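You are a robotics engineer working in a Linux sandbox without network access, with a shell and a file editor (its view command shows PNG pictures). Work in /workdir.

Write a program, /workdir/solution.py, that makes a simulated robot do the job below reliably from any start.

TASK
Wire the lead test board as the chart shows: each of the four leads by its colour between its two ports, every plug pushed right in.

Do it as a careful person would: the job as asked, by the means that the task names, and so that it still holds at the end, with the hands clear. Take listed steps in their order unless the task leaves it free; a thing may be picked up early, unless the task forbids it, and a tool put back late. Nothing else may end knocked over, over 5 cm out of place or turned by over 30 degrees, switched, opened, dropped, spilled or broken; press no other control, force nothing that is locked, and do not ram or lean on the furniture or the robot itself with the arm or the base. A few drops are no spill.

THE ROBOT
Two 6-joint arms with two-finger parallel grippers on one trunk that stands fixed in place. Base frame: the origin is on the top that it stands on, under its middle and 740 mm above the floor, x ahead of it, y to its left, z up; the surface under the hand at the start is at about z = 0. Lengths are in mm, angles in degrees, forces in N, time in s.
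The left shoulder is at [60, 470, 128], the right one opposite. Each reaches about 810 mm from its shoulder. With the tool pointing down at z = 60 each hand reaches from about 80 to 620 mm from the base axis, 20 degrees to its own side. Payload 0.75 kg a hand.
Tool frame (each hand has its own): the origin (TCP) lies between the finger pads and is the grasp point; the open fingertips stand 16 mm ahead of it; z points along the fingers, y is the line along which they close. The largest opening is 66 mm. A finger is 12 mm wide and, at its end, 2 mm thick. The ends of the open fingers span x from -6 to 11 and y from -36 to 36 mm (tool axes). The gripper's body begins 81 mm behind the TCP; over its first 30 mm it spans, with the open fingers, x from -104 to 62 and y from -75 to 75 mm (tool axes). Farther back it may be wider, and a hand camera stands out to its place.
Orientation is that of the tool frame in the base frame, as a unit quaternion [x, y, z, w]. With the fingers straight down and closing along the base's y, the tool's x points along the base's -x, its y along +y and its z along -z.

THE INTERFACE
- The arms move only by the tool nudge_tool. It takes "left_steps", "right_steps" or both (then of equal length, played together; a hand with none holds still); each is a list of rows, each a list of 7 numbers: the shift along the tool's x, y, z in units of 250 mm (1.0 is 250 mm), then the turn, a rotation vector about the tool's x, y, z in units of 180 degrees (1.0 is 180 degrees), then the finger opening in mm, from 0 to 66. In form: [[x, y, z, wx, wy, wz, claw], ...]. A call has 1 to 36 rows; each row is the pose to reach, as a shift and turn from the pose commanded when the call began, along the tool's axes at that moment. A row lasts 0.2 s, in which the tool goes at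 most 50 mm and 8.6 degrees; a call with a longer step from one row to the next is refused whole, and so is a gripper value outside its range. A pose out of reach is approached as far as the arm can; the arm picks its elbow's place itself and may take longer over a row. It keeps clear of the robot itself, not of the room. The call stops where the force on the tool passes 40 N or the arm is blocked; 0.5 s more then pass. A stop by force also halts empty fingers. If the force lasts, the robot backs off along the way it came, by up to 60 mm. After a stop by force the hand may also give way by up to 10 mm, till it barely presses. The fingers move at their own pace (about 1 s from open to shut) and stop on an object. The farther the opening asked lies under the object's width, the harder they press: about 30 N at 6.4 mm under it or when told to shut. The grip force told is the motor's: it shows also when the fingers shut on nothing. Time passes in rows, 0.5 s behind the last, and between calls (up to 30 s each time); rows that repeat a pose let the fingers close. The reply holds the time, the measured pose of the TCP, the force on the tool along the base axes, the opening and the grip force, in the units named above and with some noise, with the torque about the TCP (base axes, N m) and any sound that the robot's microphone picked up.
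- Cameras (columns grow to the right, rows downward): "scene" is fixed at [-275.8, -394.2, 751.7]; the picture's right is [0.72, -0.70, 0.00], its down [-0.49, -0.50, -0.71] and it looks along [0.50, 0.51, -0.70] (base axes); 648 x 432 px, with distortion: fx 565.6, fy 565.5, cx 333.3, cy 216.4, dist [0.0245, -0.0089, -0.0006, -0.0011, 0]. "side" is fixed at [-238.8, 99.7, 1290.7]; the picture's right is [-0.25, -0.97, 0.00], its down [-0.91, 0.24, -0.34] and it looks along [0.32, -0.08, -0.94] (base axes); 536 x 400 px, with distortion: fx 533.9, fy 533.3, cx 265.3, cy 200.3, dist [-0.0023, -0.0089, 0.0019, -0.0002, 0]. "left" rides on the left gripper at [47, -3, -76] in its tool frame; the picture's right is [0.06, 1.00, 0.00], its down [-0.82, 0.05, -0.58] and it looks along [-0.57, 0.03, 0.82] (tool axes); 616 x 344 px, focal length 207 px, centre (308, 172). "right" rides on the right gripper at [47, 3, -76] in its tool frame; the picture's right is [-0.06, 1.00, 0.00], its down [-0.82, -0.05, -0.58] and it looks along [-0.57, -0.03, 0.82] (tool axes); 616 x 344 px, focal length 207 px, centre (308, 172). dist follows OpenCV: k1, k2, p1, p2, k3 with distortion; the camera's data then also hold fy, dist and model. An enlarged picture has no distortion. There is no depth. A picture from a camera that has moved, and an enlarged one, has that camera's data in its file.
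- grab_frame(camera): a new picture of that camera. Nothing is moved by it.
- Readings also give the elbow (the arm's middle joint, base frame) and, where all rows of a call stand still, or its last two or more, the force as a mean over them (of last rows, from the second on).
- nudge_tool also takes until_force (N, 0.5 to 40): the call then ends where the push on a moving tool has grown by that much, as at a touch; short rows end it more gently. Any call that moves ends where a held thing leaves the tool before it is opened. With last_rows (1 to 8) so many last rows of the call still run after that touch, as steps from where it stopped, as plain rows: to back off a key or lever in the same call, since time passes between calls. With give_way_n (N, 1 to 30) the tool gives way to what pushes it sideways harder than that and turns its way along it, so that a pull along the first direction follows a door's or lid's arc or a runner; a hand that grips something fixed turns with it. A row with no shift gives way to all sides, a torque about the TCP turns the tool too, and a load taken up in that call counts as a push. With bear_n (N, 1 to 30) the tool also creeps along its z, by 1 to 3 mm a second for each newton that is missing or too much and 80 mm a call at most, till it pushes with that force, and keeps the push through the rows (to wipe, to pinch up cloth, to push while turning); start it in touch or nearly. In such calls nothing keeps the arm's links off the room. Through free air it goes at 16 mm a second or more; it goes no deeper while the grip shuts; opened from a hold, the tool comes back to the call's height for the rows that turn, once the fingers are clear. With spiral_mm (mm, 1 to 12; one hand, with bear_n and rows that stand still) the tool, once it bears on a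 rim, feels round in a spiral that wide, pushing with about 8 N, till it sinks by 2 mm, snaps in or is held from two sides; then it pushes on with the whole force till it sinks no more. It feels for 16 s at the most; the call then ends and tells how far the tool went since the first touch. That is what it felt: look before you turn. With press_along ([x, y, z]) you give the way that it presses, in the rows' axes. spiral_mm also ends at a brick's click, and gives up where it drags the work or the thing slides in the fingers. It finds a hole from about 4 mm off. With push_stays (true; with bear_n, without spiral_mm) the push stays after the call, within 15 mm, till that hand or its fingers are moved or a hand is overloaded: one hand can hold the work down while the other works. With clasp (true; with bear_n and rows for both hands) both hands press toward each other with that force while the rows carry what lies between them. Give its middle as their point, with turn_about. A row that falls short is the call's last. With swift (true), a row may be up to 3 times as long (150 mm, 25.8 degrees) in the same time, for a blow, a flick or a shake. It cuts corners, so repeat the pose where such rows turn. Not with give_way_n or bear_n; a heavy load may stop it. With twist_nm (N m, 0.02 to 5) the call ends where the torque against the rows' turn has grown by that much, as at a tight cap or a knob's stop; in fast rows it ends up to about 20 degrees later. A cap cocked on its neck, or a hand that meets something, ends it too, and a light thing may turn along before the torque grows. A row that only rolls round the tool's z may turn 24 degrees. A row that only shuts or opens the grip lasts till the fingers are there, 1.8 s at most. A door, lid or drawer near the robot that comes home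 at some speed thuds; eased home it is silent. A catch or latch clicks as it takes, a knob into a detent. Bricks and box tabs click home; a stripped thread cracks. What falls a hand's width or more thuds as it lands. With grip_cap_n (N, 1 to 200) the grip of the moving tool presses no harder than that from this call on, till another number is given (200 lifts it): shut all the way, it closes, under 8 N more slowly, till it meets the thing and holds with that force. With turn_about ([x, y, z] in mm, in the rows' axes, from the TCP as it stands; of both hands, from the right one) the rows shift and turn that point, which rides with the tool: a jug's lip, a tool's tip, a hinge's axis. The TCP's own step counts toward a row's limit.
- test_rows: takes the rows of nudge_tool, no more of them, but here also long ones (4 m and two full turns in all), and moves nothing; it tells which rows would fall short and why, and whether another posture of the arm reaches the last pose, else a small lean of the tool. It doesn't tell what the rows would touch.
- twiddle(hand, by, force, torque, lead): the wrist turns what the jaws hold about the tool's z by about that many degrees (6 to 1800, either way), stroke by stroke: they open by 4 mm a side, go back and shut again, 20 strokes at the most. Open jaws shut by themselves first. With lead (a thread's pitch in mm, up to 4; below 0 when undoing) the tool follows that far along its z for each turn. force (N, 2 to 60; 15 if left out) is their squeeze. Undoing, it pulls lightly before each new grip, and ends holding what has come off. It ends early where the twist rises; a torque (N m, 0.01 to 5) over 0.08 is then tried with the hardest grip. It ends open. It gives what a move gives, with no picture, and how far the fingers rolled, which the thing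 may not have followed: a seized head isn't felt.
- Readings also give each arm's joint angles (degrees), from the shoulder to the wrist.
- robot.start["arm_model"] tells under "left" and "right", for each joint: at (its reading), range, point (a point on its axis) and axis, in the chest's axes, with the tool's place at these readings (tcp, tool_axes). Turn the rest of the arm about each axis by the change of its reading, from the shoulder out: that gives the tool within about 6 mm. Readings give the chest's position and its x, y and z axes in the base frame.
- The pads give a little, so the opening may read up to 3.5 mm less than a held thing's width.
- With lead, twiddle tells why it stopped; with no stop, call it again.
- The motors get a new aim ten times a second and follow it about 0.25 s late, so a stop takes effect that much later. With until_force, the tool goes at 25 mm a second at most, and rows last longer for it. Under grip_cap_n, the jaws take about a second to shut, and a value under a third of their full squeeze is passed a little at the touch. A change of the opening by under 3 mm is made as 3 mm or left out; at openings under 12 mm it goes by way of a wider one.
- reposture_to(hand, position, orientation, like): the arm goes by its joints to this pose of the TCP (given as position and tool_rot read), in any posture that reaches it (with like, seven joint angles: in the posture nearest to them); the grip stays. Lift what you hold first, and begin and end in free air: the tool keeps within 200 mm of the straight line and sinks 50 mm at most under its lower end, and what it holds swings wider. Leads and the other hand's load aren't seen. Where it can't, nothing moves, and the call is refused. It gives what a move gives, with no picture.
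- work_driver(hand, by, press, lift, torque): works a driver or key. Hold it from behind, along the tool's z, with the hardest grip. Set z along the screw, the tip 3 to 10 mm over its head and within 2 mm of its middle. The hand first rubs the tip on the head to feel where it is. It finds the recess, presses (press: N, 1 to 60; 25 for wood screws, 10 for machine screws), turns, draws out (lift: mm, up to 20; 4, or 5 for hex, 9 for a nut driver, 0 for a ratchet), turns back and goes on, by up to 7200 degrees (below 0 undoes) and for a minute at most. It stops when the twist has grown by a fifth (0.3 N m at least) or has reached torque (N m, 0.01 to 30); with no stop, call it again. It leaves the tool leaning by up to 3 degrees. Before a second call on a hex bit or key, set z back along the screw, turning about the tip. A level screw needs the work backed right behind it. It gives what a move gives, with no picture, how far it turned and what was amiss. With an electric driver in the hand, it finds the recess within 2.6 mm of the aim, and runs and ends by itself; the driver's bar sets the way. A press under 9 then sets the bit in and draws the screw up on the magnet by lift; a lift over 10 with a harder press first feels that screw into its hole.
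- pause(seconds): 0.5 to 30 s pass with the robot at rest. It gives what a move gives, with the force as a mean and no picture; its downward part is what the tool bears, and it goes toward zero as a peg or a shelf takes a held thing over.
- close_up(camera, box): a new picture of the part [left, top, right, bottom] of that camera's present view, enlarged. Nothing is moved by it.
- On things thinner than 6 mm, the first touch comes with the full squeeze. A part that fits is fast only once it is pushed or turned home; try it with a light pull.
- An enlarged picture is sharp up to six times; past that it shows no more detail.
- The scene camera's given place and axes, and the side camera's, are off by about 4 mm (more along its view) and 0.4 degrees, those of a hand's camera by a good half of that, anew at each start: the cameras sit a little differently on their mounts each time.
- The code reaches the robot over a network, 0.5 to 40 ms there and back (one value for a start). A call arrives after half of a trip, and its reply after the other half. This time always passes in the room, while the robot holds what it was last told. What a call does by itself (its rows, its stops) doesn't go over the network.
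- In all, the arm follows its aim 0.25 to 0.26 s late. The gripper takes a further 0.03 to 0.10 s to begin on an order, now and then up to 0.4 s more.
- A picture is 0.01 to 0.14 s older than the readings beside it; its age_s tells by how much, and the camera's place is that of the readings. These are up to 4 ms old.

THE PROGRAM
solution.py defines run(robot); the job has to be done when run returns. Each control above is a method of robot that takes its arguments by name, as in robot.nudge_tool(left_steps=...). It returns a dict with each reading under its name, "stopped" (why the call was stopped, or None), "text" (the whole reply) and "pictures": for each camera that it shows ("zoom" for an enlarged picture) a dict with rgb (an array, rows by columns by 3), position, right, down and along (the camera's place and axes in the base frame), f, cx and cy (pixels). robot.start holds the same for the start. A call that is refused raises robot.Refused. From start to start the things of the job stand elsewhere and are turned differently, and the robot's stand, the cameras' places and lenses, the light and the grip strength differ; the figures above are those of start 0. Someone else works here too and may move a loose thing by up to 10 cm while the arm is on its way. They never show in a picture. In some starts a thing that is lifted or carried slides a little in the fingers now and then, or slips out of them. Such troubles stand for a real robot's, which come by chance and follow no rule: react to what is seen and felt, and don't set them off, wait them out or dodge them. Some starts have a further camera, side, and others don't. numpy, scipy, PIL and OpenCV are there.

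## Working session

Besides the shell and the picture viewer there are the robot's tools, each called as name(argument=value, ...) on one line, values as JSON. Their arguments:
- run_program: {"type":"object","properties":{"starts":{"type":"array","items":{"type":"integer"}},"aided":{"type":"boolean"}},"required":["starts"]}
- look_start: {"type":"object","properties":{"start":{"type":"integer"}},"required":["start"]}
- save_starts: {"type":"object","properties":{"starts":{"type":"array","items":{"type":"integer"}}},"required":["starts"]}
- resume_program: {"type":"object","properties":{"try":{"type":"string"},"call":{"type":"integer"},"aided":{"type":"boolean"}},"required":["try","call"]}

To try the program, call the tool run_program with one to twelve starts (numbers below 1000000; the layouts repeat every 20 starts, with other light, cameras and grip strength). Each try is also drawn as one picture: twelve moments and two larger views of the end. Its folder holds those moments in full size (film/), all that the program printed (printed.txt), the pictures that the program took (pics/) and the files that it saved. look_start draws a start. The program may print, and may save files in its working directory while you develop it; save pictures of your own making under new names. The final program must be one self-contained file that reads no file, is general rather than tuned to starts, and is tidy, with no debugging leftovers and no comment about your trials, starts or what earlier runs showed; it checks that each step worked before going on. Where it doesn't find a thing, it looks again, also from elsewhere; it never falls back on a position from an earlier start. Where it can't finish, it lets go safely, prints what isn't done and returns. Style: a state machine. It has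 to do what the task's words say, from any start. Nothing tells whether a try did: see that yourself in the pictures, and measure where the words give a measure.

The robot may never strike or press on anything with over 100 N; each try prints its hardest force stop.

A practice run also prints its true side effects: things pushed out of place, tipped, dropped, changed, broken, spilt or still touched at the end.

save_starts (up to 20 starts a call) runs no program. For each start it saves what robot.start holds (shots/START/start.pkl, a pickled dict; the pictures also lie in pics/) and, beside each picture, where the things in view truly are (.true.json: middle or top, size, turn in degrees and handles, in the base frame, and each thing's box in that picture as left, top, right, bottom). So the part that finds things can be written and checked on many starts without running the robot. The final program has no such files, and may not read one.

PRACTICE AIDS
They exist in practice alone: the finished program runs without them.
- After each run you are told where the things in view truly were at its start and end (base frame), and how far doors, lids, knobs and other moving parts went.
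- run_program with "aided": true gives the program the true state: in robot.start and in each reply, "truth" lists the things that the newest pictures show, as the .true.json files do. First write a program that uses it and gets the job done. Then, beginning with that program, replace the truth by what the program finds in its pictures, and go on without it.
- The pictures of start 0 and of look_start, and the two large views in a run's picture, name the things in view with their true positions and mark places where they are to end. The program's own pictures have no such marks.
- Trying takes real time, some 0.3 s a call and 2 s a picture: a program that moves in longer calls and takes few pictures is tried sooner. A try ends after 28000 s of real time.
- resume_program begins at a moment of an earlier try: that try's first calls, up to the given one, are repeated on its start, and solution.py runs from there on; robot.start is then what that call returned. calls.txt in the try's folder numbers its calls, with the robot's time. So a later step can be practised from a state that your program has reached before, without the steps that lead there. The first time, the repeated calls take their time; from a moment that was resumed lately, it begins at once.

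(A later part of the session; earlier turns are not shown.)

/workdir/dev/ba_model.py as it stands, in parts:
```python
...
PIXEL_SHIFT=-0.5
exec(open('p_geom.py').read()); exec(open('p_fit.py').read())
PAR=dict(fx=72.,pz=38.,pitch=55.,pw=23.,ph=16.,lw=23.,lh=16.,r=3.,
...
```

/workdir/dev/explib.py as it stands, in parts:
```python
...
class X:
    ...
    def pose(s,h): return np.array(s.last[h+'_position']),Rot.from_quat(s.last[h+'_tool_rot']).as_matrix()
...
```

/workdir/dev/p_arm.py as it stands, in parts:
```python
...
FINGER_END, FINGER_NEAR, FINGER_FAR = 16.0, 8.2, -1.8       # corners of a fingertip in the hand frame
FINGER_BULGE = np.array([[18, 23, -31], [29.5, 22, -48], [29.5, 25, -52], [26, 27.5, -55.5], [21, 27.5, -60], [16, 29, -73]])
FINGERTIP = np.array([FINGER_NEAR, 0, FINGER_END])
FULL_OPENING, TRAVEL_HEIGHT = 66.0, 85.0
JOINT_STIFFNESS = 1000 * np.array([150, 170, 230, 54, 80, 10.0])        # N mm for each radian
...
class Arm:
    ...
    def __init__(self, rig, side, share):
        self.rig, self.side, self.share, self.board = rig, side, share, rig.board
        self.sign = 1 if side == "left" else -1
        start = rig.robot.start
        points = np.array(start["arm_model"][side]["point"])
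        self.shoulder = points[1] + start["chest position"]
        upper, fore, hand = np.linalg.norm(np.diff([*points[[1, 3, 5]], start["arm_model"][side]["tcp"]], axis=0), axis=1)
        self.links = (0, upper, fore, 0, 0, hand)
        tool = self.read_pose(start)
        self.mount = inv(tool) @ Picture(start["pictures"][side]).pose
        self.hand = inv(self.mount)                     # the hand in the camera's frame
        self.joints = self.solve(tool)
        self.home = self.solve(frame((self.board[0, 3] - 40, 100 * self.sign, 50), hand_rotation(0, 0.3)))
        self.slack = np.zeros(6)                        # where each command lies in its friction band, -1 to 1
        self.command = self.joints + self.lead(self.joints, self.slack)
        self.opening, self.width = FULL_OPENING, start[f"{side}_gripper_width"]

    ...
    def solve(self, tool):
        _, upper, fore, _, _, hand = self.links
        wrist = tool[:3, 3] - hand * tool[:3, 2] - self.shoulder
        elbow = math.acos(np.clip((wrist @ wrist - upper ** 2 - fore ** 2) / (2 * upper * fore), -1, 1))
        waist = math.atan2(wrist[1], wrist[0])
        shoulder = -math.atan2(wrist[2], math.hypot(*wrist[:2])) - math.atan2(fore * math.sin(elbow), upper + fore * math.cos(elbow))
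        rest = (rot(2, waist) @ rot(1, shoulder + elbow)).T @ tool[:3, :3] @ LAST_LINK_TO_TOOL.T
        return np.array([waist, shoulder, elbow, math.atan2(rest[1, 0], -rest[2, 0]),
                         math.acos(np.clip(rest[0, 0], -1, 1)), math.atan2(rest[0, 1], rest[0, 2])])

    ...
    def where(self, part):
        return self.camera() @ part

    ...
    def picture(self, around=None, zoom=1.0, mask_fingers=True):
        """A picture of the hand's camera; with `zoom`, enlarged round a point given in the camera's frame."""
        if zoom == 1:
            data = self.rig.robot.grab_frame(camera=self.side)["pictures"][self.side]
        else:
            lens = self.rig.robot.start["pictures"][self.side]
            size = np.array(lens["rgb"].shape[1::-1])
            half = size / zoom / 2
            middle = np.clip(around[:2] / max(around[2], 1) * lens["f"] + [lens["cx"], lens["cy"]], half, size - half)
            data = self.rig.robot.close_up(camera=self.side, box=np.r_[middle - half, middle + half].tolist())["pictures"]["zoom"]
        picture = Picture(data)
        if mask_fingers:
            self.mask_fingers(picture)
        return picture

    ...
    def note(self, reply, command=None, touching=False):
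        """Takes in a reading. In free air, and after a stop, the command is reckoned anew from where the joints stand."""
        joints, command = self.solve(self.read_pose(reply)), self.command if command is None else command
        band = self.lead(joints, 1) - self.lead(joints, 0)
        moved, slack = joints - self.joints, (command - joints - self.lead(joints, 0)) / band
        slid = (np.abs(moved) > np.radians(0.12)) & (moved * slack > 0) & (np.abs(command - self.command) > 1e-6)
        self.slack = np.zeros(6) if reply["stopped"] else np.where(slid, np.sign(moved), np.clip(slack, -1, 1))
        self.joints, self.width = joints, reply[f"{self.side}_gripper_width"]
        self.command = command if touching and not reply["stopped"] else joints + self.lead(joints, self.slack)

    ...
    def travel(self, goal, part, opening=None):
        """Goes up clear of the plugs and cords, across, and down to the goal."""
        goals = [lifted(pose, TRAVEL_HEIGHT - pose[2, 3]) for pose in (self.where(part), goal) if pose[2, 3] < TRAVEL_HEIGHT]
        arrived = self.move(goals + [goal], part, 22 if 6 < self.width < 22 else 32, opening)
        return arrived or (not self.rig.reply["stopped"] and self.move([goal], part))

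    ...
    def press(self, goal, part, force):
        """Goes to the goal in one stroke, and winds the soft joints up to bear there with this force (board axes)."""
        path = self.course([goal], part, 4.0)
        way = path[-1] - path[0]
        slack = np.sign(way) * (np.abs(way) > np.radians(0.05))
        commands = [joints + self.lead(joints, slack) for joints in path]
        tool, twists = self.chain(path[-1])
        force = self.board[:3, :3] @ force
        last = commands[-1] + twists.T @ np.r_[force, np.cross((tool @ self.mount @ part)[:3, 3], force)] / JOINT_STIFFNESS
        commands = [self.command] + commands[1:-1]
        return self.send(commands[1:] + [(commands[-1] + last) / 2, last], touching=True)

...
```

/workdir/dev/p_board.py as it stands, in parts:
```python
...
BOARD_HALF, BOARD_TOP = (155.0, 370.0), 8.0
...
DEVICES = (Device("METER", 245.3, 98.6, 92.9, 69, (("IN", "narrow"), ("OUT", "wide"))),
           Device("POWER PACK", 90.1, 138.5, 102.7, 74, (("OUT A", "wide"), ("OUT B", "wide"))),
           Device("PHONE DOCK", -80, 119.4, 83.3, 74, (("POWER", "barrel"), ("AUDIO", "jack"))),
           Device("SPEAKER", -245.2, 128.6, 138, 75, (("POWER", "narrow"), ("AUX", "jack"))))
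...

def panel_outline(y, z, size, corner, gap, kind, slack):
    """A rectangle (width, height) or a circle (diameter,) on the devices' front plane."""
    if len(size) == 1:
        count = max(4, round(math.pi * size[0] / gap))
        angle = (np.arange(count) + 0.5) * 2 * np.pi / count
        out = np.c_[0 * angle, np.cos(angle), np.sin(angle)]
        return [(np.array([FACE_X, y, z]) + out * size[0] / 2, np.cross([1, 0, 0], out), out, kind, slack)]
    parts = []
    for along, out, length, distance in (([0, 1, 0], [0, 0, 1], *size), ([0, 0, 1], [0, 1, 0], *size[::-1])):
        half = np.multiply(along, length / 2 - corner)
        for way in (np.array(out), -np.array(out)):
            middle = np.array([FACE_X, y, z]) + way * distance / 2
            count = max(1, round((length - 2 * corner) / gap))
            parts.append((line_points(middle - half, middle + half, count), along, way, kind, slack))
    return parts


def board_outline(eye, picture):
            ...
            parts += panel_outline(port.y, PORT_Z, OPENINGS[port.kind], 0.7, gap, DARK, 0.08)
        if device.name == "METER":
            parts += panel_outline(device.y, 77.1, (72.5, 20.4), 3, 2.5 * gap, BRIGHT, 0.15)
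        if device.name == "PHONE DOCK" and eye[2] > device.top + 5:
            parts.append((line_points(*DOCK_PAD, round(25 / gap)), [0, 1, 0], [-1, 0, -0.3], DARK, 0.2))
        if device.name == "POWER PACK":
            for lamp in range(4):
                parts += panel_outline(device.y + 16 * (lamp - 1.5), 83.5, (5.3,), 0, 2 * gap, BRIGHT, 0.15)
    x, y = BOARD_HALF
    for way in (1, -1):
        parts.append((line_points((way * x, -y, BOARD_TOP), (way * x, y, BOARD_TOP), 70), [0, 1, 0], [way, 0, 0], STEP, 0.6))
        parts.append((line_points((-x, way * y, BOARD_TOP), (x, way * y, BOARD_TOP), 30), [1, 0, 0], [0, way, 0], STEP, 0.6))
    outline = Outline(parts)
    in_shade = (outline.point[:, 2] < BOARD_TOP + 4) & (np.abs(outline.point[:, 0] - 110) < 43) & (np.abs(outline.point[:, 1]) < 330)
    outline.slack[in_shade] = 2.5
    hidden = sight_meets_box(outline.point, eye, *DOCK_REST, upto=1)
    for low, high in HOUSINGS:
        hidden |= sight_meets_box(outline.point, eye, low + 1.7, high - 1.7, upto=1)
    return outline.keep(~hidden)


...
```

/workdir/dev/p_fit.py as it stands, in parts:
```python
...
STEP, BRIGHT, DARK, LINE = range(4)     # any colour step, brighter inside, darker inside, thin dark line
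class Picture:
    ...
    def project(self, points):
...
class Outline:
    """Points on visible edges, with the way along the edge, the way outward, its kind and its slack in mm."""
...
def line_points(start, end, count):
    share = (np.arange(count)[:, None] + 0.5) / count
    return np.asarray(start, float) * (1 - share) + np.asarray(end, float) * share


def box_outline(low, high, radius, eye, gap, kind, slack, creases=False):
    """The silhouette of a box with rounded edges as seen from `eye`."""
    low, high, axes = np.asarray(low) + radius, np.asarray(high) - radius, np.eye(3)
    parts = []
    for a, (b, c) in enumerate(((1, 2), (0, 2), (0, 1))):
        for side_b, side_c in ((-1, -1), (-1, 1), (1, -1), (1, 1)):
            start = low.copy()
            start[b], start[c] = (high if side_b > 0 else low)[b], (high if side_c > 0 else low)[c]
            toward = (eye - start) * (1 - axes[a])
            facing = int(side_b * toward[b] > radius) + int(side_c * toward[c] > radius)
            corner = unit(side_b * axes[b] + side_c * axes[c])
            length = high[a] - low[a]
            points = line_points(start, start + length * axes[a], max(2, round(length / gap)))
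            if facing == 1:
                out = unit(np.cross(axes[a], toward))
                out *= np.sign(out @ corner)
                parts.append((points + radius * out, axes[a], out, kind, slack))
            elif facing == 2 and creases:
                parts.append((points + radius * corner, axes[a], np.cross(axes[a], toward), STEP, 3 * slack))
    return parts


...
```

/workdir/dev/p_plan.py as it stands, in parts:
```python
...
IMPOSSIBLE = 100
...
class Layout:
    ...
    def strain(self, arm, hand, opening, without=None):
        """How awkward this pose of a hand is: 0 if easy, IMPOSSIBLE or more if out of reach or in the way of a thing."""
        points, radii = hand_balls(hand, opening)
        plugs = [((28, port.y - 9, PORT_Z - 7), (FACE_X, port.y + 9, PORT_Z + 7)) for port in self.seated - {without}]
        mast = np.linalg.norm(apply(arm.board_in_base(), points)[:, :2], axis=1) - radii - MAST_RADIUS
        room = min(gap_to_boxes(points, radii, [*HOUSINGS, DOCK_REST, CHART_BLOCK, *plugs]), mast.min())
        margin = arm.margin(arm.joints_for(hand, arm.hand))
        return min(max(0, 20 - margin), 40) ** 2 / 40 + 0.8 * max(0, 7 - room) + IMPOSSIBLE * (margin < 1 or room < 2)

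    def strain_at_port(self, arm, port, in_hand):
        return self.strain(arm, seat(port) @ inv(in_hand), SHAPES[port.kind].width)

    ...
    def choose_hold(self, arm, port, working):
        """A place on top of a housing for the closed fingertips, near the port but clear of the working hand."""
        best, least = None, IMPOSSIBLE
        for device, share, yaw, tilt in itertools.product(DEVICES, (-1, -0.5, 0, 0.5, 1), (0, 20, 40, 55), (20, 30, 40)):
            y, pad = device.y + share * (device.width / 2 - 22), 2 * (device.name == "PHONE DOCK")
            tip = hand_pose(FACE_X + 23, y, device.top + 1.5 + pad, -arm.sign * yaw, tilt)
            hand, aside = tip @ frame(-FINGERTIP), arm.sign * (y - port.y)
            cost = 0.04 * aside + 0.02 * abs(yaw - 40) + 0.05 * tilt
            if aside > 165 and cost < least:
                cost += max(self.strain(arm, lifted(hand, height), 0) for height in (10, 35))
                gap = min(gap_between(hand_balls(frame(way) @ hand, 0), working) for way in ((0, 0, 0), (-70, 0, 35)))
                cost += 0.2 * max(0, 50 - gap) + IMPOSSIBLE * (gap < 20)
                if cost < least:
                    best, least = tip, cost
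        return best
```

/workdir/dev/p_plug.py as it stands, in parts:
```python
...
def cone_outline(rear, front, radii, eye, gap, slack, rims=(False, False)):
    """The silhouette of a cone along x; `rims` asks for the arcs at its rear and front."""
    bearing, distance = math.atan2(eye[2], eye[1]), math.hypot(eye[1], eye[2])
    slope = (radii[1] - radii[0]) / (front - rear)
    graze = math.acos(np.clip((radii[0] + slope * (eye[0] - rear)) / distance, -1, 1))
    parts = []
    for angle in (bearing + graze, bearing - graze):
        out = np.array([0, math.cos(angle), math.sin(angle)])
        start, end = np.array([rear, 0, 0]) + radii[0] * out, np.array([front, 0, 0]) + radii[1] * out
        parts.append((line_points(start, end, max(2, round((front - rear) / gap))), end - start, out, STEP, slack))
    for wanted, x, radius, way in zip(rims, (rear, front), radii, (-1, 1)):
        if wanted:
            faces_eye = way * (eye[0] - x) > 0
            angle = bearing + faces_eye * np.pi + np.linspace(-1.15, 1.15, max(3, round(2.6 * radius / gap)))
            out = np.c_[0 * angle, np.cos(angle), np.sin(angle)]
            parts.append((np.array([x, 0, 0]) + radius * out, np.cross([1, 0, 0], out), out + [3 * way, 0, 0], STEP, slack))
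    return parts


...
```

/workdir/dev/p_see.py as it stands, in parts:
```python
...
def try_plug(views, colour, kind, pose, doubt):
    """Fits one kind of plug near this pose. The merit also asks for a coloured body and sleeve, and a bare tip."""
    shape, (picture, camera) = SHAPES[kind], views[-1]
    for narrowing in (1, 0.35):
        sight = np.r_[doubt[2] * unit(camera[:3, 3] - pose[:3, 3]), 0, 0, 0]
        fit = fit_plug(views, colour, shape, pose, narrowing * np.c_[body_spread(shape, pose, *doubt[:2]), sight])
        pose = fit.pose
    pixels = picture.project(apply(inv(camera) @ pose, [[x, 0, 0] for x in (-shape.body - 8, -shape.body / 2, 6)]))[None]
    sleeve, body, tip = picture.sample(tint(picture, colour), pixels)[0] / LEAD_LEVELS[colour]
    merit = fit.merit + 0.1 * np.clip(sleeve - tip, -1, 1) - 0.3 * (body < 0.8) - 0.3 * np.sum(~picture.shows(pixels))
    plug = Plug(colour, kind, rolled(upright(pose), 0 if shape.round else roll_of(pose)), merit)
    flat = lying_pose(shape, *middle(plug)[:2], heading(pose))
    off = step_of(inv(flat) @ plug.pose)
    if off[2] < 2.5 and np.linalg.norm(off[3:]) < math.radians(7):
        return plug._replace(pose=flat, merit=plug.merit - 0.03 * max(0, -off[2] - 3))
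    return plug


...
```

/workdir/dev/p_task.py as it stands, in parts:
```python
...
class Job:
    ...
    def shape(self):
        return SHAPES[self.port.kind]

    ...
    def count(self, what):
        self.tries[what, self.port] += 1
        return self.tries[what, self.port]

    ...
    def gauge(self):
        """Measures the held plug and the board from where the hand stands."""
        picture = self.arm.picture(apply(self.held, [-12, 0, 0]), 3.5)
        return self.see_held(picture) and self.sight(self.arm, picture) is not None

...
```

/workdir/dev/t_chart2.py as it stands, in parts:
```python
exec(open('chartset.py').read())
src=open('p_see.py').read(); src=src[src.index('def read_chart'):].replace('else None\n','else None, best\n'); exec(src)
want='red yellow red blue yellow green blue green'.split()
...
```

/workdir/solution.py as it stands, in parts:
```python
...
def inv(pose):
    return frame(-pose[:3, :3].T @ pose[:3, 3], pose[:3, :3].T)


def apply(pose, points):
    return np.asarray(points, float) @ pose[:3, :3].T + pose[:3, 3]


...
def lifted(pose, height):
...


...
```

```bash
cd /workdir; sed -n 1260,1746p solution.py
```

```text
    def count(self, what):
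        self.tries[what, self.port] += 1
        return self.tries[what, self.port]

    def may_try(self, what):
        """Counts a try at the present port, and gives the port up after too many."""
        if self.count(what) > MOST_TRIES[what]:
            self.given_up.add(self.port)
        return self.port not in self.given_up

    def plan_grasp(self, plug, port):
        return self.layout.choose_grasp(plug, port, self.tries["miss", port], 7 + 6 * self.tries["set down", port])

    def before_port(self, gap, aside=(0, 0)):
        """The plug with its tip this far before the port's mouth."""
        return frame((-gap - self.shape.tip, *aside)) @ seat(self.port)

    def tip(self):
        """The held plug's tip from the port's mouth: inward, to the left, upward."""
        return apply(inv(seat(self.port)) @ self.arm.where(self.held), [self.shape.tip, 0, 0])

    def in_port(self):
        inward, *aside = self.tip()
        return inward > -2 and np.hypot(*aside) < 4

    def holding(self):
        return self.held is not None and self.arm.width > 6

    def park(self, arm):
        """Takes a hand off the board's housings, and aside."""
        if arm is self.holder:
            self.holder = None
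            arm.move([lifted(arm.where(arm.hand), 30)], arm.hand, pace=10)
            self.rig.loosen(1.5, 0.3)
            arm.move([frame((-70, 0, 10)) @ arm.where(arm.hand), view_pose(arm, PARKED)], arm.hand, 30, FULL_OPENING)
        if distance(arm.where(arm.hand), view_pose(arm, PARKED)) > 30:
            arm.travel(view_pose(arm, PARKED), arm.hand, FULL_OPENING)

    def open_and_rise(self):
        arm, self.held = self.arm, None
        arm.grip(max(arm.width, self.shape.width) + 11)
        hand = arm.where(arm.hand)
        self.last_place = hand[:2, 3]
        arm.move([frame((-3, 0, 0)) @ hand @ frame((0, 0, -25)), frame((-15, 0, 50)) @ hand], arm.hand, pace=10)

    def back_out(self):
        """Draws the plug away from the port, to be set down and taken afresh."""
        self.arm.move([self.before_port(12), self.before_port(40)], self.held, pace=6)
        return State.SET_DOWN

    def lose_plug(self):
        self.open_and_rise()
        return State.CHOOSE

    # -- looking

    def fixed_picture(self, camera="scene"):
        return Picture(self.robot.grab_frame(camera=camera)["pictures"][camera])

    def without_plugs(self, arm, picture):
        """A copy of a hand's picture in which the seated plugs and the held one are hidden."""
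        picture = copy.copy(picture)
        picture.hidden = picture.hidden.copy()
        for port in self.layout.seated:
            hide_plug(picture, SHAPES[port.kind], inv(arm.camera()) @ seat(port))
        if arm is self.arm and self.held is not None:
            hide_plug(picture, self.shape, self.held)
        return picture

    def sight(self, arm, *close_ups):
        """Takes a picture and places the arm by the board in it. If the board has gone, the scene camera tells where."""
        pictures = [arm.picture(), *close_ups]
        if arm.see_board([self.without_plugs(arm, picture) for picture in pictures]) is False:
            board, fit = find_board(self.fixed_picture())
            step = step_of(inv(self.scene_board) @ board)
            if fit.support > 0.4 and np.linalg.norm(step * [1, 1, 0, 0, 0, 300]) > 8:
                self.rig.loosen(6, 1, step)
                self.scene_board = board
            if not arm.see_board([self.without_plugs(arm, picture) for picture in pictures]):
                return None
        self.map_leads(arm, pictures[0])
        return pictures[0]

    def map_leads(self, arm, picture, colours=()):
        """Enters the cords that a picture shows in the map, and the plugs of these colours in the layout."""
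        view, layout = View(self.without_plugs(arm, picture), arm.camera()), self.layout
        pixels, shown = plan_view(view)
        for colour in COLOURS:
            level = picture.sample(tint(picture, colour), pixels) * shown
            layout.cords[colour][shown] = level[shown] > (0.65 if colour == "yellow" else 0.35)
            if colour in colours and self.kinds(colour):
                for plug in layout.lying:
                    cell = cells_of(middle(plug))
                    if plug.colour == colour and middle(plug)[2] < 16 and shown[cell] and level[cell] < 0.25:
                        layout.forget(plug)
                for place in plug_places(level > LEAD_LEVELS[colour]):
                    layout.add(best_plug([view], colour, guesses_at(place, self.kinds(colour)), FLAT_DOUBT))

    def see_held(self, picture):
        """Measures the plug in the fingers, also if it has slid there."""
        fit, slid = (fit_plug([View(picture, np.eye(4))], self.plug.colour, self.shape, self.grasped,
                              body_spread(self.shape, self.grasped, *doubt))
                     for doubt in (((1.5, 0.6, 0.6), (2, 1.5, 1.5)), ((5, 0.8, 3), (6, 12, 2))))
        if slid.merit > fit.merit + 0.05 or (fit.surprise > 4 and slid.merit > fit.merit):
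            fit, self.grasped = slid, slid.pose
        if fit.support > 0.6:
            self.held = fit.pose
        return fit.support > 0.6

    def gauge(self):
        """Measures the held plug and the board from where the hand stands."""
        picture = self.arm.picture(apply(self.held, [-12, 0, 0]), 3.5)
        return self.see_held(picture) and self.sight(self.arm, picture) is not None

    def see_ports(self, arm, ports, rank=0):
        """Looks at a device; gives for each of these ports its plug's pose from the seat, or None if it has none."""
        device = ports[0].device
        views = [hand_pose(x, device.y + arm.sign * y, 95, -arm.sign * yaw, 15)
                 for x, y, yaw in ((-15, 0, 0), (-25, 45, 25), (-30, 90, 45))]
        views.sort(key=lambda view: self.layout.strain(arm, view, FULL_OPENING))
        arm.travel(views[rank], arm.hand, FULL_OPENING)
        picture = arm.picture(apply(inv(arm.camera()), (FACE_X - 15, device.y, PORT_Z)), 3.0)
        self.sight(arm, picture)
        found = {}
        for port in ports:
            best = None
            for out, shift, turn in ((0, 0.4, 2), (-3, 0.7, 5), (-7, 0.7, 8)):
                pose = frame((out, 0, 0)) @ seat(port)
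                fit = fit_plug([View(picture, arm.camera())], self.chart[port], SHAPES[port.kind], pose,
                               adjoint(pose) @ spread((2, shift, 0.7 * shift), (turn / 2, turn, turn)))
                best = fit if best is None or fit.merit > best.merit + 0.08 else best
                if best.merit > 0.8:
                    break
            found[port] = inv(seat(port)) @ best.pose if best.support > 0.55 else None
        return found

    # -- states: getting to know the place

    def find_board(self):
        for camera in 2 * self.fixed_cameras:
            board, fit = find_board(self.fixed_picture(camera))
            if fit.support > 0.4:
                self.rig, self.scene_board = Rig(self.robot, board), board
                self.layout = Layout(self.rig.arms)
                return State.CALIBRATE
        print("The test board wasn't found.")
        return State.FINISH

    def calibrate(self):
        for arm in self.rig.arms:
            fingers, sightings = arm.see_fingers(), 0
            for view in CALIBRATION_VIEWS:
                arm.move([lifted(view_pose(arm, view), 0 if sightings else 150 - view[2])], arm.hand)
                sightings += self.sight(arm) is not None
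                fingers = fingers or arm.see_fingers()
            self.park(arm)
            if not (fingers and sightings >= 2) and self.count("calibrate") < MOST_ROUNDS:
                return State.CALIBRATE
            if sightings < 2:
                print(f"The {arm.side} hand's camera doesn't make out the board.")
                return State.FINISH
        return State.READ_CHART

    def chart_views(self):
        """The chart as the fixed cameras see it, and then as the hands do from above, past their fingertips."""
        for camera in self.fixed_cameras:
            whole = Picture(self.robot.start["pictures"][camera])
            pixels = whole.project(apply(inv(whole.pose) @ self.scene_board, chart_points([[90], [310]], [-290, 320])))
            box = np.clip([pixels.min((0, 1)), pixels.max((0, 1))], 0, [whole.width, whole.height])
            if np.diff(box, axis=0).min() > 40:
                picture = Picture(self.robot.close_up(camera=camera, box=box.ravel().tolist())["pictures"]["zoom"])
                yield View(picture, inv(self.scene_board) @ picture.pose)
        for view, arm in itertools.product(CHART_VIEWS, self.rig.arms):
            if self.layout.strain(arm, view_pose(arm, view), FULL_OPENING) < IMPOSSIBLE:
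                self.park(self.rig.other(arm))
                arm.travel(view_pose(arm, view), arm.hand)
                yield View(arm.picture(apply(inv(arm.camera()), chart_points(200, 15)), 1.7), arm.camera())

    def read_chart(self):
        for view in self.chart_views():
            colours = read_chart(*view)
            if colours:
                self.chart = dict(zip(PORTS, colours))
                return State.SURVEY
        print("The chart couldn't be read.")
        return State.FINISH

    def survey(self):
        """Looks down on the board from one place after another: at first for all plugs, later for the missing one."""
        ports = [self.port] if self.port else PORTS
        stands = [(arm, view_pose(arm, view)) for view in SURVEY_VIEWS for arm in self.rig.arms]
        if self.last_place is not None:
            stands.sort(key=lambda stand: np.linalg.norm(apply(stand[1], [-20, 0, 140])[:2] - self.last_place))
        for looks, (arm, pose) in enumerate(stands):
            if self.layout.strain(arm, pose, FULL_OPENING) < IMPOSSIBLE:
                self.park(self.rig.other(arm))
                arm.travel(pose, arm.hand, FULL_OPENING)
                self.sight(arm)
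                self.map_leads(arm, arm.picture(np.array([0, -0.3, 1]), 1.7), {self.chart[port] for port in ports})
                least = 0.65 if looks < 2 else 0.45
                if all(len(self.plugs_for(port, least)) > 0 for port in ports) or (looks >= 3 and not self.port):
                    break
        return State.CHOOSE

    def lead_order(self, port):
        """A lead that is begun comes first, then those that stay on their side and lie near the devices."""
        if self.port and self.chart[port] == self.chart[self.port]:
            return -np.inf
        places = [(other, middle(plug)) for other in self.open_ports() if self.chart[other] == self.chart[port]
                  for plug in self.plugs_for(other)]
        crossings = sum(place[1] * other.y < 0 for other, place in places)
        return 20 * crossings - max([place[0] for _, place in places], default=BOARD_HALF[0])

    def choose(self):
        """Of a lead's plugs, those that need another grip are moved first, in an order that keeps cords off plugs."""
        if not self.open_ports():
            return State.INSPECT
        colour = self.chart[min(self.open_ports(), key=self.lead_order)]
        ports = [port for port in self.open_ports() if self.chart[port] == colour]
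        options = [(port, plug, self.plan_grasp(plug, port)) for port in ports for plug in self.plugs_for(port)]
        options = [option for option in options if option[2]]
        for port in ports:
            if not any(option[0] is port for option in options):
                self.port = port
                for plug in self.layout.lying:
                    if plug.colour == colour and not any(option[1] is plug for option in options):
                        self.last_place = middle(plug)[:2]
                        self.layout.forget(plug)
                return State.SURVEY if self.may_try("search") else State.CHOOSE

        def order(option):
            port, plug, plan = option
            return plan.direct, -middle(plug)[0] if plan.direct else middle(plug)[0], -abs(port.y)

        self.port, self.plug, self.plan = min(options, key=order)
        self.arm, self.last_place = self.plan.arm, middle(self.plug)[:2]
        return State.APPROACH if self.may_try("approach") else State.CHOOSE

    # -- states: taking a plug

    def close_view(self, point):
        picture = self.arm.picture(apply(inv(self.arm.camera()), point), 2.9)
        return View(self.without_plugs(self.arm, picture), self.arm.camera())

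    def approach(self):
        """Measures the plug from two places above it; if it lies otherwise than thought, the choice is made anew."""
        arm, plug, hand, layout = self.arm, self.plug, self.plan.hand, self.layout
        self.park(self.rig.other(arm))
        aside = [lifted(hand @ frame((0, 32 * side, 0)), 62) for side in (1, -1)]
        arm.travel(min(aside, key=lambda pose: layout.strain(arm, pose, 50)), arm.hand, 50)
        wide, views = self.sight(arm), [self.close_view(middle(plug))]
        place, seen = place_near(views[0], plug), None
        layout.forget(plug)
        if place:
            arm.move([lifted(hand, 32)], arm.hand, 14, self.plan.width + 24)
            views.append(self.close_view((*place[:2], middle(plug)[2])))
            seen = measure_plug(views, plug, place_near(views[1], plug) or place, self.kinds(plug.colour))
        if not seen or seen.merit < 0.58:
            if seen:
                layout.mistaken.append(plug._replace(merit=min(plug.merit, 0.6)))
            self.map_leads(arm, views[-1].picture, [plug.colour])
            if wide and not seen:
                self.map_leads(arm, wide, [plug.colour])
            return State.CHOOSE
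        self.map_leads(arm, views[-1].picture)
        layout.forget(seen)
        layout.lying.append(seen)
        plan = self.plan_grasp(seen, self.port) if seen.kind == plug.kind else None
        if plan and plan.arm is arm:
            change = step_of(inv(plan.hand) @ hand)
            if np.linalg.norm(change[:3]) < 16 and np.linalg.norm(change[3:]) < math.radians(30):
                self.plug, self.plan = seen, plan
                return State.GRASP
        return State.CHOOSE

    def grasp(self):
        arm, shape, plan = self.arm, self.shape, self.plan
        opening = plan.width + GRASP_ROOMS[self.tries["miss", self.port] % 3]
        if arm.move([plan.hand @ frame((0, 0, -20))], arm.hand, 8, opening):
            down = arm.lower(plan.hand)
            in_hand = squared(shape, inv(arm.where(arm.hand)) @ self.plug.pose)
            arm.grip(0)
            if shape.height - 3 < arm.width < girth(shape, 30) + 1:
                self.held = self.grasped = arm.hand @ in_hand
                self.layout.forget(self.plug)
                if self.in_port():
                    return State.HOLD_BOARD
                arm.move([lifted(arm.where(self.held), 40)], self.held, pace=10)
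                self.layout.cords[self.plug.colour][:] = False
                if plan.direct and down and -2.5 < arm.width - shape.width < 0.3:
                    return State.CARRY
                self.count("miss" if plan.direct else "detour")
                return State.SET_DOWN
        self.count("miss")
        self.open_and_rise()
        return State.CHOOSE

    def free_place(self):
        """Where to lay the held plug. If it sits too oddly in the fingers for any place, the usual grip is assumed."""
        arm, shape = self.arm, self.shape
        plug = self.plug._replace(pose=arm.where(self.held))
        for held in (self.held, arm.hand @ inv(grasp_pose(shape, 20))):
            self.held = held
            place = self.layout.choose_set_down(arm, plug, inv(arm.hand) @ held, self.port)
            if place is not None:
                return place
        return lying_pose(shape, min(middle(plug)[0], 0), middle(plug)[1], heading(plug.pose))

    def set_down(self):
        """Lays the plug where a hand can take it afresh."""
        arm = self.arm
        if self.holding():
            self.gauge()
            place = self.free_place()
            arm.travel(lifted(place, 22), self.held)
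        if self.holding():
            self.sight(arm)
            arm.move([lifted(place, 0.7)], self.held, pace=4)
        if not self.holding():
            return self.lose_plug()
        self.open_and_rise()
        self.layout.lying.append(self.plug._replace(pose=place, merit=0.7))
        self.count("set down")
        return State.CHOOSE

    # -- states: plugging in

    def carry(self):
        arm = self.arm
        if self.holding() and arm.travel(self.before_port(45), self.held) and self.sight(arm):
            if arm.move([self.before_port(20)], self.held, pace=10) and self.holding():
                return State.HOLD_BOARD
        return State.SET_DOWN

    def hold_board(self):
        """The free hand presses its closed fingertips on a housing, so that the board doesn't slide."""
        arm, onward = self.rig.other(self.arm), State.PUSH_HOME if self.held is None else State.AIM
        tip = arm.hand @ frame(FINGERTIP)
        working = [seat(self.port) @ frame((-back, 0, 0)) @ grasp_pose(self.shape, 20) for back in (0, 40)]
        balls = [hand_balls(hand, 30) for hand in working + [self.arm.where(self.arm.hand)]]
        spot = self.layout.choose_hold(arm, self.port, [np.concatenate(part) for part in zip(*balls)])
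        if spot is None:
            return onward
        arm.travel(frame((-70, 0, 35)) @ spot, tip, FULL_OPENING)
        self.sight(arm)
        self.holder = arm
        if arm.move([lifted(spot, 30), lifted(spot, 8)], tip, 10, opening=0):
            for depth in range(0, 9, 2):
                if not arm.press(lifted(spot, -depth), tip, np.array([0, 0, -11.0])) or arm.force[2] > FIRM_HOLD:
                    break
        self.rig.loosen(1, 0.2)
        return State.HOLD_BOARD if self.hold_again() else onward

    def hold_again(self):
        """Whether the holder hardly presses, as after a stop, and may have another try."""
        return self.holder is not None and self.holder.force[2] < WEAK_HOLD and self.count("hold") <= MOST_TRIES["hold"]

    def push_with(self, force):
        """Pushes the held plug along the port's axis with this force."""
        depth = min(self.tip()[0] + 1, self.shape.tip + 1)
        return self.arm.press(self.before_port(-depth), self.held, np.array([force, 0, 0.0]))

    def push_till_snap(self, forces, most_depth):
        """Pushes harder step by step, till the plug snaps in or the hand goes on so far that it must be sliding."""
        for force in forces:
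            if self.rig.snapped or self.tip()[0] > self.shape.tip + most_depth or not self.push_with(force):
                break
        if self.rig.snapped:
            self.push_with(SETTLING_FORCE)
        self.ease_off()

    def ease_off(self):
        self.arm.press(self.arm.where(self.held), self.held, np.zeros(3))

    def aim(self):
        """Touches the port lightly, stroke after stroke, till the tip gives way under a gentle push."""
        arm, aside = self.arm, np.array([0, -0.5])      # a pushing hand rides up a little
        face = 3.0                                      # the depth that is read where the tip meets the housing
        for stroke in range(15):
            if not self.holding():
                return self.lose_plug()
            if self.hold_again():
                return State.HOLD_BOARD
            if not self.may_try("stroke"):
                break
            if stroke % 3 == 0:
                arm.move([self.before_port(7)], self.held, pace=5)
                if not self.gauge() or self.layout.strain_at_port(arm, self.port, inv(arm.hand) @ self.held) > IMPOSSIBLE:
                    break
            self.rig.snapped = False
            arm.move([self.before_port(12, aside)], self.held, pace=4)
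            arm.press(self.before_port(-0.5, aside), self.held, np.array([3.0, 0, 0]))
            inward, *miss = self.tip()
            face = min(face, inward)
            if np.hypot(*miss) < 1.6 or inward > 3:
                depths = [self.push_with(force) and self.tip()[0] for force in ENTRY_FORCES]
                if depths[-1] - depths[0] > 1.1 or depths[-1] > max(4, face + 2) or self.rig.snapped:
                    return State.PUSH
                self.ease_off()
            aside = np.clip(aside - 0.4 * np.array(miss), -2, 2)
        return self.back_out()

    def push(self):
        """Pushes the plug home. One that sticks is aimed anew; one that slides in the fingers is let go."""
        self.push_till_snap(SEATING_FORCES, 3.5)
        if self.rig.snapped or not self.holding():
            return State.RELEASE
        reckoned = self.tip()[0]
        if self.gauge() and self.tip()[0] > max(self.shape.tip - 4.5, 2.5):
            if self.tip()[0] > self.shape.tip - 1 or self.tip()[0] < reckoned - 2 or self.tries["jam", self.port]:
                return State.RELEASE
        return State.AIM if self.count("jam") % 3 else self.back_out()

    def push_home(self):
        """Takes a plug that stands out by its sleeve, and pushes on the back of its body."""
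        arm, shape = self.arm, self.shape
        hand = lifted(grasp_pose(shape, 20, shift=-shape.body / 2 - 5), -1.5)
        goal = seat(self.port) @ self.standing @ hand
        self.rig.snapped = False
        if arm.travel(goal @ frame((0, 0, -28)), arm.hand, 24) and self.sight(arm) and arm.lower(goal):
            self.held = arm.hand @ inv(arm.where(arm.hand)) @ seat(self.port) @ self.standing
            arm.grip(0)
            if 3 < arm.width < 8:
                self.push_till_snap(SHOULDER_FORCES, 4.5)
        return State.RELEASE

    def release(self):
        if self.rig.snapped:
            self.latched.add(self.port)
        self.open_and_rise()
        return State.CHECK_SEAT

    def check_seat(self):
        """A plug is in if it looks flush and has snapped; without a snap, only after two pushes on its back."""
        port, seated, self.standing = self.port, self.layout.seated, None
        firm = port in self.latched or self.tries["push home", port] >= 2
        seated.add(port)
        for rank in (0, 1):
            pose = self.see_ports(self.arm, [port], rank)[port]
            if pose is not None:
                if firm and pose[0, 3] > (SNAPPED_DEPTH if self.rig.snapped else SEATED_DEPTH):
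                    return State.CHOOSE
                self.standing = pose
        seated.remove(port)
        self.latched.discard(port)
        self.last_place = np.array([FACE_X - 40, port.y])
        if self.standing is None or not self.may_try("push home"):
            return State.CHOOSE
        off = step_of(self.standing)
        if off[0] > -5 and np.linalg.norm(off[4:]) < math.radians(7) and self.tries["push home", port] % 3:
            return State.HOLD_BOARD
        self.layout.lying.append(Plug(self.chart[port], port.kind, seat(port) @ self.standing, 0.7))
        return State.CHOOSE

    # -- states: the end

    def inspect(self):
        """Looks at every plug once more, as a cord may have pulled at it since; then takes up what was given up."""
        self.inspections, self.rig.snapped = self.inspections + 1, False
        for device in DEVICES if self.inspections <= MOST_INSPECTIONS else ():
            ports = [port for port in self.layout.seated if port.device is device]
            if ports:
                self.arm = self.rig.arms[device.y < 0]
                self.park(self.rig.other(self.arm))
                for port, pose in self.see_ports(self.arm, ports).items():
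                    if pose is None or pose[0, 3] <= SEATED_DEPTH:
                        self.port = port
                        return State.CHECK_SEAT
        self.rounds += 1
        if self.given_up and self.rounds < MOST_ROUNDS:
            self.tries, self.given_up, self.layout.mistaken = Counter(), set(), []
            return State.CHOOSE
        return State.FINISH

    def finish(self):
        if self.held is not None and self.in_port():
            self.open_and_rise()
        elif self.held is not None:
            self.set_down()
        for arm in self.rig.arms if self.rig else ():
            self.park(arm)
        return State.DONE


def run(robot):
    Job(robot).run()
```

```bash
cd /workdir/dev; cp ../solution.py /workdir/dev/solution_before_tidy.py; python - <<'EOF'
def sub(fn, old, new):
    s=open(fn).read()
    assert s.count(old)==1,(fn,old,s.count(old))
    open(fn,'w').write(s.replace(old,new))

sub('p_fit.py',"kind, slack, creases=False):","kind, slack):")
sub('p_fit.py',"""            elif facing == 2 and creases:
                parts.append((points + radius * corner, axes[a], np.cross(axes[a], toward), STEP, 3 * slack))
""","")
sub('p_board.py',"""    x, y = BOARD_HALF
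    for way in (1, -1):
        parts.append((line_points((way * x, -y, BOARD_TOP), (way * x, y, BOARD_TOP), 70), [0, 1, 0], [way, 0, 0], STEP, 0.6))
        parts.append((line_points((-x, way * y, BOARD_TOP), (x, way * y, BOARD_TOP), 30), [1, 0, 0], [0, way, 0], STEP, 0.6))
    outline = Outline(parts)
    in_shade = (outline.point[:, 2] < BOARD_TOP + 4) & (np.abs(outline.point[:, 0] - 110) < 43) & (np.abs(outline.point[:, 1]) < 330)
""","""    x, y, z = *BOARD_HALF, BOARD_TOP
    for way in (1, -1):
        parts.append((line_points((way * x, -y, z), (way * x, y, z), 70), [0, 1, 0], [way, 0, 0], STEP, 0.6))
        parts.append((line_points((-x, way * y, z), (x, way * y, z), 30), [1, 0, 0], [0, way, 0], STEP, 0.6))
    outline = Outline(parts)
    ahead, left, up = outline.point.T
    in_shade = (up < BOARD_TOP + 4) & (np.abs(ahead - 110) < 43) & (np.abs(left) < 330)
""")
sub('p_plug.py',"""            parts.append((np.array([x, 0, 0]) + radius * out, np.cross([1, 0, 0], out), out + [3 * way, 0, 0], STEP, slack))
""","""            points = np.array([x, 0, 0]) + radius * out
            parts.append((points, np.cross([1, 0, 0], out), out + [3 * way, 0, 0], STEP, slack))
""")
sub('p_arm.py',"""FINGER_BULGE = np.array([[18, 23, -31], [29.5, 22, -48], [29.5, 25, -52], [26, 27.5, -55.5], [21, 27.5, -60], [16, 29, -73]])
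""","""FINGER_BULGE = np.array([[18, 23, -31], [29.5, 22, -48], [29.5, 25, -52],
                         [26, 27.5, -55.5], [21, 27.5, -60], [16, 29, -73]])
""")
sub('p_arm.py',"""        points = np.array(start["arm_model"][side]["point"])
        self.shoulder = points[1] + start["chest position"]
        upper, fore, hand = np.linalg.norm(np.diff([*points[[1, 3, 5]], start["arm_model"][side]["tcp"]], axis=0), axis=1)
""","""        points, tcp = np.array(start["arm_model"][side]["point"]), start["arm_model"][side]["tcp"]
        self.shoulder = points[1] + start["chest position"]
        upper, fore, hand = np.linalg.norm(np.diff([*points[[1, 3, 5]], tcp], axis=0), axis=1)
""")
sub('p_arm.py',"""        shoulder = -math.atan2(wrist[2], math.hypot(*wrist[:2])) - math.atan2(fore * math.sin(elbow), upper + fore * math.cos(elbow))
""","""        rise = math.atan2(wrist[2], math.hypot(*wrist[:2]))
        shoulder = -rise - math.atan2(fore * math.sin(elbow), upper + fore * math.cos(elbow))
""")
sub('p_arm.py',"""            data = self.rig.robot.close_up(camera=self.side, box=np.r_[middle - half, middle + half].tolist())["pictures"]["zoom"]
""","""            box = np.r_[middle - half, middle + half].tolist()
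            data = self.rig.robot.close_up(camera=self.side, box=box)["pictures"]["zoom"]
""")
sub('p_arm.py','''"""Takes in a reading. In free air, and after a stop, the command is reckoned anew from where the joints stand."""''',
 '''"""Takes in a reading. In free air, and after a stop, the command is reckoned anew from the joints."""''')
sub('p_arm.py',"""        goals = [lifted(pose, TRAVEL_HEIGHT - pose[2, 3]) for pose in (self.where(part), goal) if pose[2, 3] < TRAVEL_HEIGHT]
""","""        ends = self.where(part), goal
        goals = [lifted(pose, TRAVEL_HEIGHT - pose[2, 3]) for pose in ends if pose[2, 3] < TRAVEL_HEIGHT]
""")
sub('p_arm.py',"""        last = commands[-1] + twists.T @ np.r_[force, np.cross((tool @ self.mount @ part)[:3, 3], force)] / JOINT_STIFFNESS
""","""        wrench = np.r_[force, np.cross((tool @ self.mount @ part)[:3, 3], force)]
        last = commands[-1] + twists.T @ wrench / JOINT_STIFFNESS
""")
sub('p_see.py',"""    pixels = picture.project(apply(inv(camera) @ pose, [[x, 0, 0] for x in (-shape.body - 8, -shape.body / 2, 6)]))[None]
""","""    probes = [[x, 0, 0] for x in (-shape.body - 8, -shape.body / 2, 6)]
    pixels = picture.project(apply(inv(camera) @ pose, probes))[None]
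""")
sub('p_plan.py','''"""How awkward this pose of a hand is: 0 if easy, IMPOSSIBLE or more if out of reach or in the way of a thing."""''',
 '''"""How awkward this pose of a hand is: 0 if easy, IMPOSSIBLE or more if out of reach or blocked."""''')
sub('p_plan.py',"""        for device, share, yaw, tilt in itertools.product(DEVICES, (-1, -0.5, 0, 0.5, 1), (0, 20, 40, 55), (20, 30, 40)):
""","""        for device, share, yaw, tilt in itertools.product(
                DEVICES, (-1, -0.5, 0, 0.5, 1), (0, 20, 40, 55), (20, 30, 40)):
""")
sub('p_task.py','''"""Takes a picture and places the arm by the board in it. If the board has gone, the scene camera tells where."""''',
 '''"""Takes a picture and places the arm by the board in it; if that has gone, the scene camera tells where."""''')
sub('p_task.py',"""                if not self.gauge() or self.layout.strain_at_port(arm, self.port, inv(arm.hand) @ self.held) > IMPOSSIBLE:
                    break
""","""                if not self.gauge():
                    break
                if self.layout.strain_at_port(arm, self.port, inv(arm.hand) @ self.held) > IMPOSSIBLE:
                    break
""")
EOF
./build.sh; cd ..; awk 'length>120 {print FNR": "length}' solution.py; python -m pyflakes solution.py 2>/dev/null; python -c "import solution; print('ok')"; diff dev/solution_before_tidy.py solution.py | head -120
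```

```text
1755 ../solution.py
ok
162c162
< def box_outline(low, high, radius, eye, gap, kind, slack, creases=False):
---
> def box_outline(low, high, radius, eye, gap, kind, slack):
179,180d178
<             elif facing == 2 and creases:
<                 parts.append((points + radius * corner, axes[a], np.cross(axes[a], toward), STEP, 3 * slack))
394c392
<     x, y = BOARD_HALF
---
>     x, y, z = *BOARD_HALF, BOARD_TOP
396,397c394,395
<         parts.append((line_points((way * x, -y, BOARD_TOP), (way * x, y, BOARD_TOP), 70), [0, 1, 0], [way, 0, 0], STEP, 0.6))
<         parts.append((line_points((-x, way * y, BOARD_TOP), (x, way * y, BOARD_TOP), 30), [1, 0, 0], [0, way, 0], STEP, 0.6))
---
>         parts.append((line_points((way * x, -y, z), (way * x, y, z), 70), [0, 1, 0], [way, 0, 0], STEP, 0.6))
>         parts.append((line_points((-x, way * y, z), (x, way * y, z), 30), [1, 0, 0], [0, way, 0], STEP, 0.6))
399c397,398
<     in_shade = (outline.point[:, 2] < BOARD_TOP + 4) & (np.abs(outline.point[:, 0] - 110) < 43) & (np.abs(outline.point[:, 1]) < 330)
---
>     ahead, left, up = outline.point.T
>     in_shade = (up < BOARD_TOP + 4) & (np.abs(ahead - 110) < 43) & (np.abs(left) < 330)
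482c481,482
<             parts.append((np.array([x, 0, 0]) + radius * out, np.cross([1, 0, 0], out), out + [3 * way, 0, 0], STEP, slack))
---
>             points = np.array([x, 0, 0]) + radius * out
>             parts.append((points, np.cross([1, 0, 0], out), out + [3 * way, 0, 0], STEP, slack))
512c512,513
< FINGER_BULGE = np.array([[18, 23, -31], [29.5, 22, -48], [29.5, 25, -52], [26, 27.5, -55.5], [21, 27.5, -60], [16, 29, -73]])
---
> FINGER_BULGE = np.array([[18, 23, -31], [29.5, 22, -48], [29.5, 25, -52],
>                          [26, 27.5, -55.5], [21, 27.5, -60], [16, 29, -73]])
558c559
<         points = np.array(start["arm_model"][side]["point"])
---
>         points, tcp = np.array(start["arm_model"][side]["point"]), start["arm_model"][side]["tcp"]
560c561
<         upper, fore, hand = np.linalg.norm(np.diff([*points[[1, 3, 5]], start["arm_model"][side]["tcp"]], axis=0), axis=1)
---
>         upper, fore, hand = np.linalg.norm(np.diff([*points[[1, 3, 5]], tcp], axis=0), axis=1)
591c592,593
<         shoulder = -math.atan2(wrist[2], math.hypot(*wrist[:2])) - math.atan2(fore * math.sin(elbow), upper + fore * math.cos(elbow))
---
>         rise = math.atan2(wrist[2], math.hypot(*wrist[:2]))
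>         shoulder = -rise - math.atan2(fore * math.sin(elbow), upper + fore * math.cos(elbow))
649c651,652
<             data = self.rig.robot.close_up(camera=self.side, box=np.r_[middle - half, middle + half].tolist())["pictures"]["zoom"]
---
>             box = np.r_[middle - half, middle + half].tolist()
>             data = self.rig.robot.close_up(camera=self.side, box=box)["pictures"]["zoom"]
703c706
<         """Takes in a reading. In free air, and after a stop, the command is reckoned anew from where the joints stand."""
---
>         """Takes in a reading. In free air, and after a stop, the command is reckoned anew from the joints."""
763c766,767
<         goals = [lifted(pose, TRAVEL_HEIGHT - pose[2, 3]) for pose in (self.where(part), goal) if pose[2, 3] < TRAVEL_HEIGHT]
---
>         ends = self.where(part), goal
>         goals = [lifted(pose, TRAVEL_HEIGHT - pose[2, 3]) for pose in ends if pose[2, 3] < TRAVEL_HEIGHT]
786c790,791
<         last = commands[-1] + twists.T @ np.r_[force, np.cross((tool @ self.mount @ part)[:3, 3], force)] / JOINT_STIFFNESS
---
>         wrench = np.r_[force, np.cross((tool @ self.mount @ part)[:3, 3], force)]
>         last = commands[-1] + twists.T @ wrench / JOINT_STIFFNESS
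936c941,942
<     pixels = picture.project(apply(inv(camera) @ pose, [[x, 0, 0] for x in (-shape.body - 8, -shape.body / 2, 6)]))[None]
---
>     probes = [[x, 0, 0] for x in (-shape.body - 8, -shape.body / 2, 6)]
>     pixels = picture.project(apply(inv(camera) @ pose, probes))[None]
1091c1097
<         """How awkward this pose of a hand is: 0 if easy, IMPOSSIBLE or more if out of reach or in the way of a thing."""
---
>         """How awkward this pose of a hand is: 0 if easy, IMPOSSIBLE or more if out of reach or blocked."""
1163c1169,1170
<         for device, share, yaw, tilt in itertools.product(DEVICES, (-1, -0.5, 0, 0.5, 1), (0, 20, 40, 55), (20, 30, 40)):
---
>         for device, share, yaw, tilt in itertools.product(
>                 DEVICES, (-1, -0.5, 0, 0.5, 1), (0, 20, 40, 55), (20, 30, 40)):
1331c1338
<         """Takes a picture and places the arm by the board in it. If the board has gone, the scene camera tells where."""
---
>         """Takes a picture and places the arm by the board in it; if that has gone, the scene camera tells where."""
1648c1655,1657
<                 if not self.gauge() or self.layout.strain_at_port(arm, self.port, inv(arm.hand) @ self.held) > IMPOSSIBLE:
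---
>                 if not self.gauge():
>                     break
>                 if self.layout.strain_at_port(arm, self.port, inv(arm.hand) @ self.held) > IMPOSSIBLE:
```

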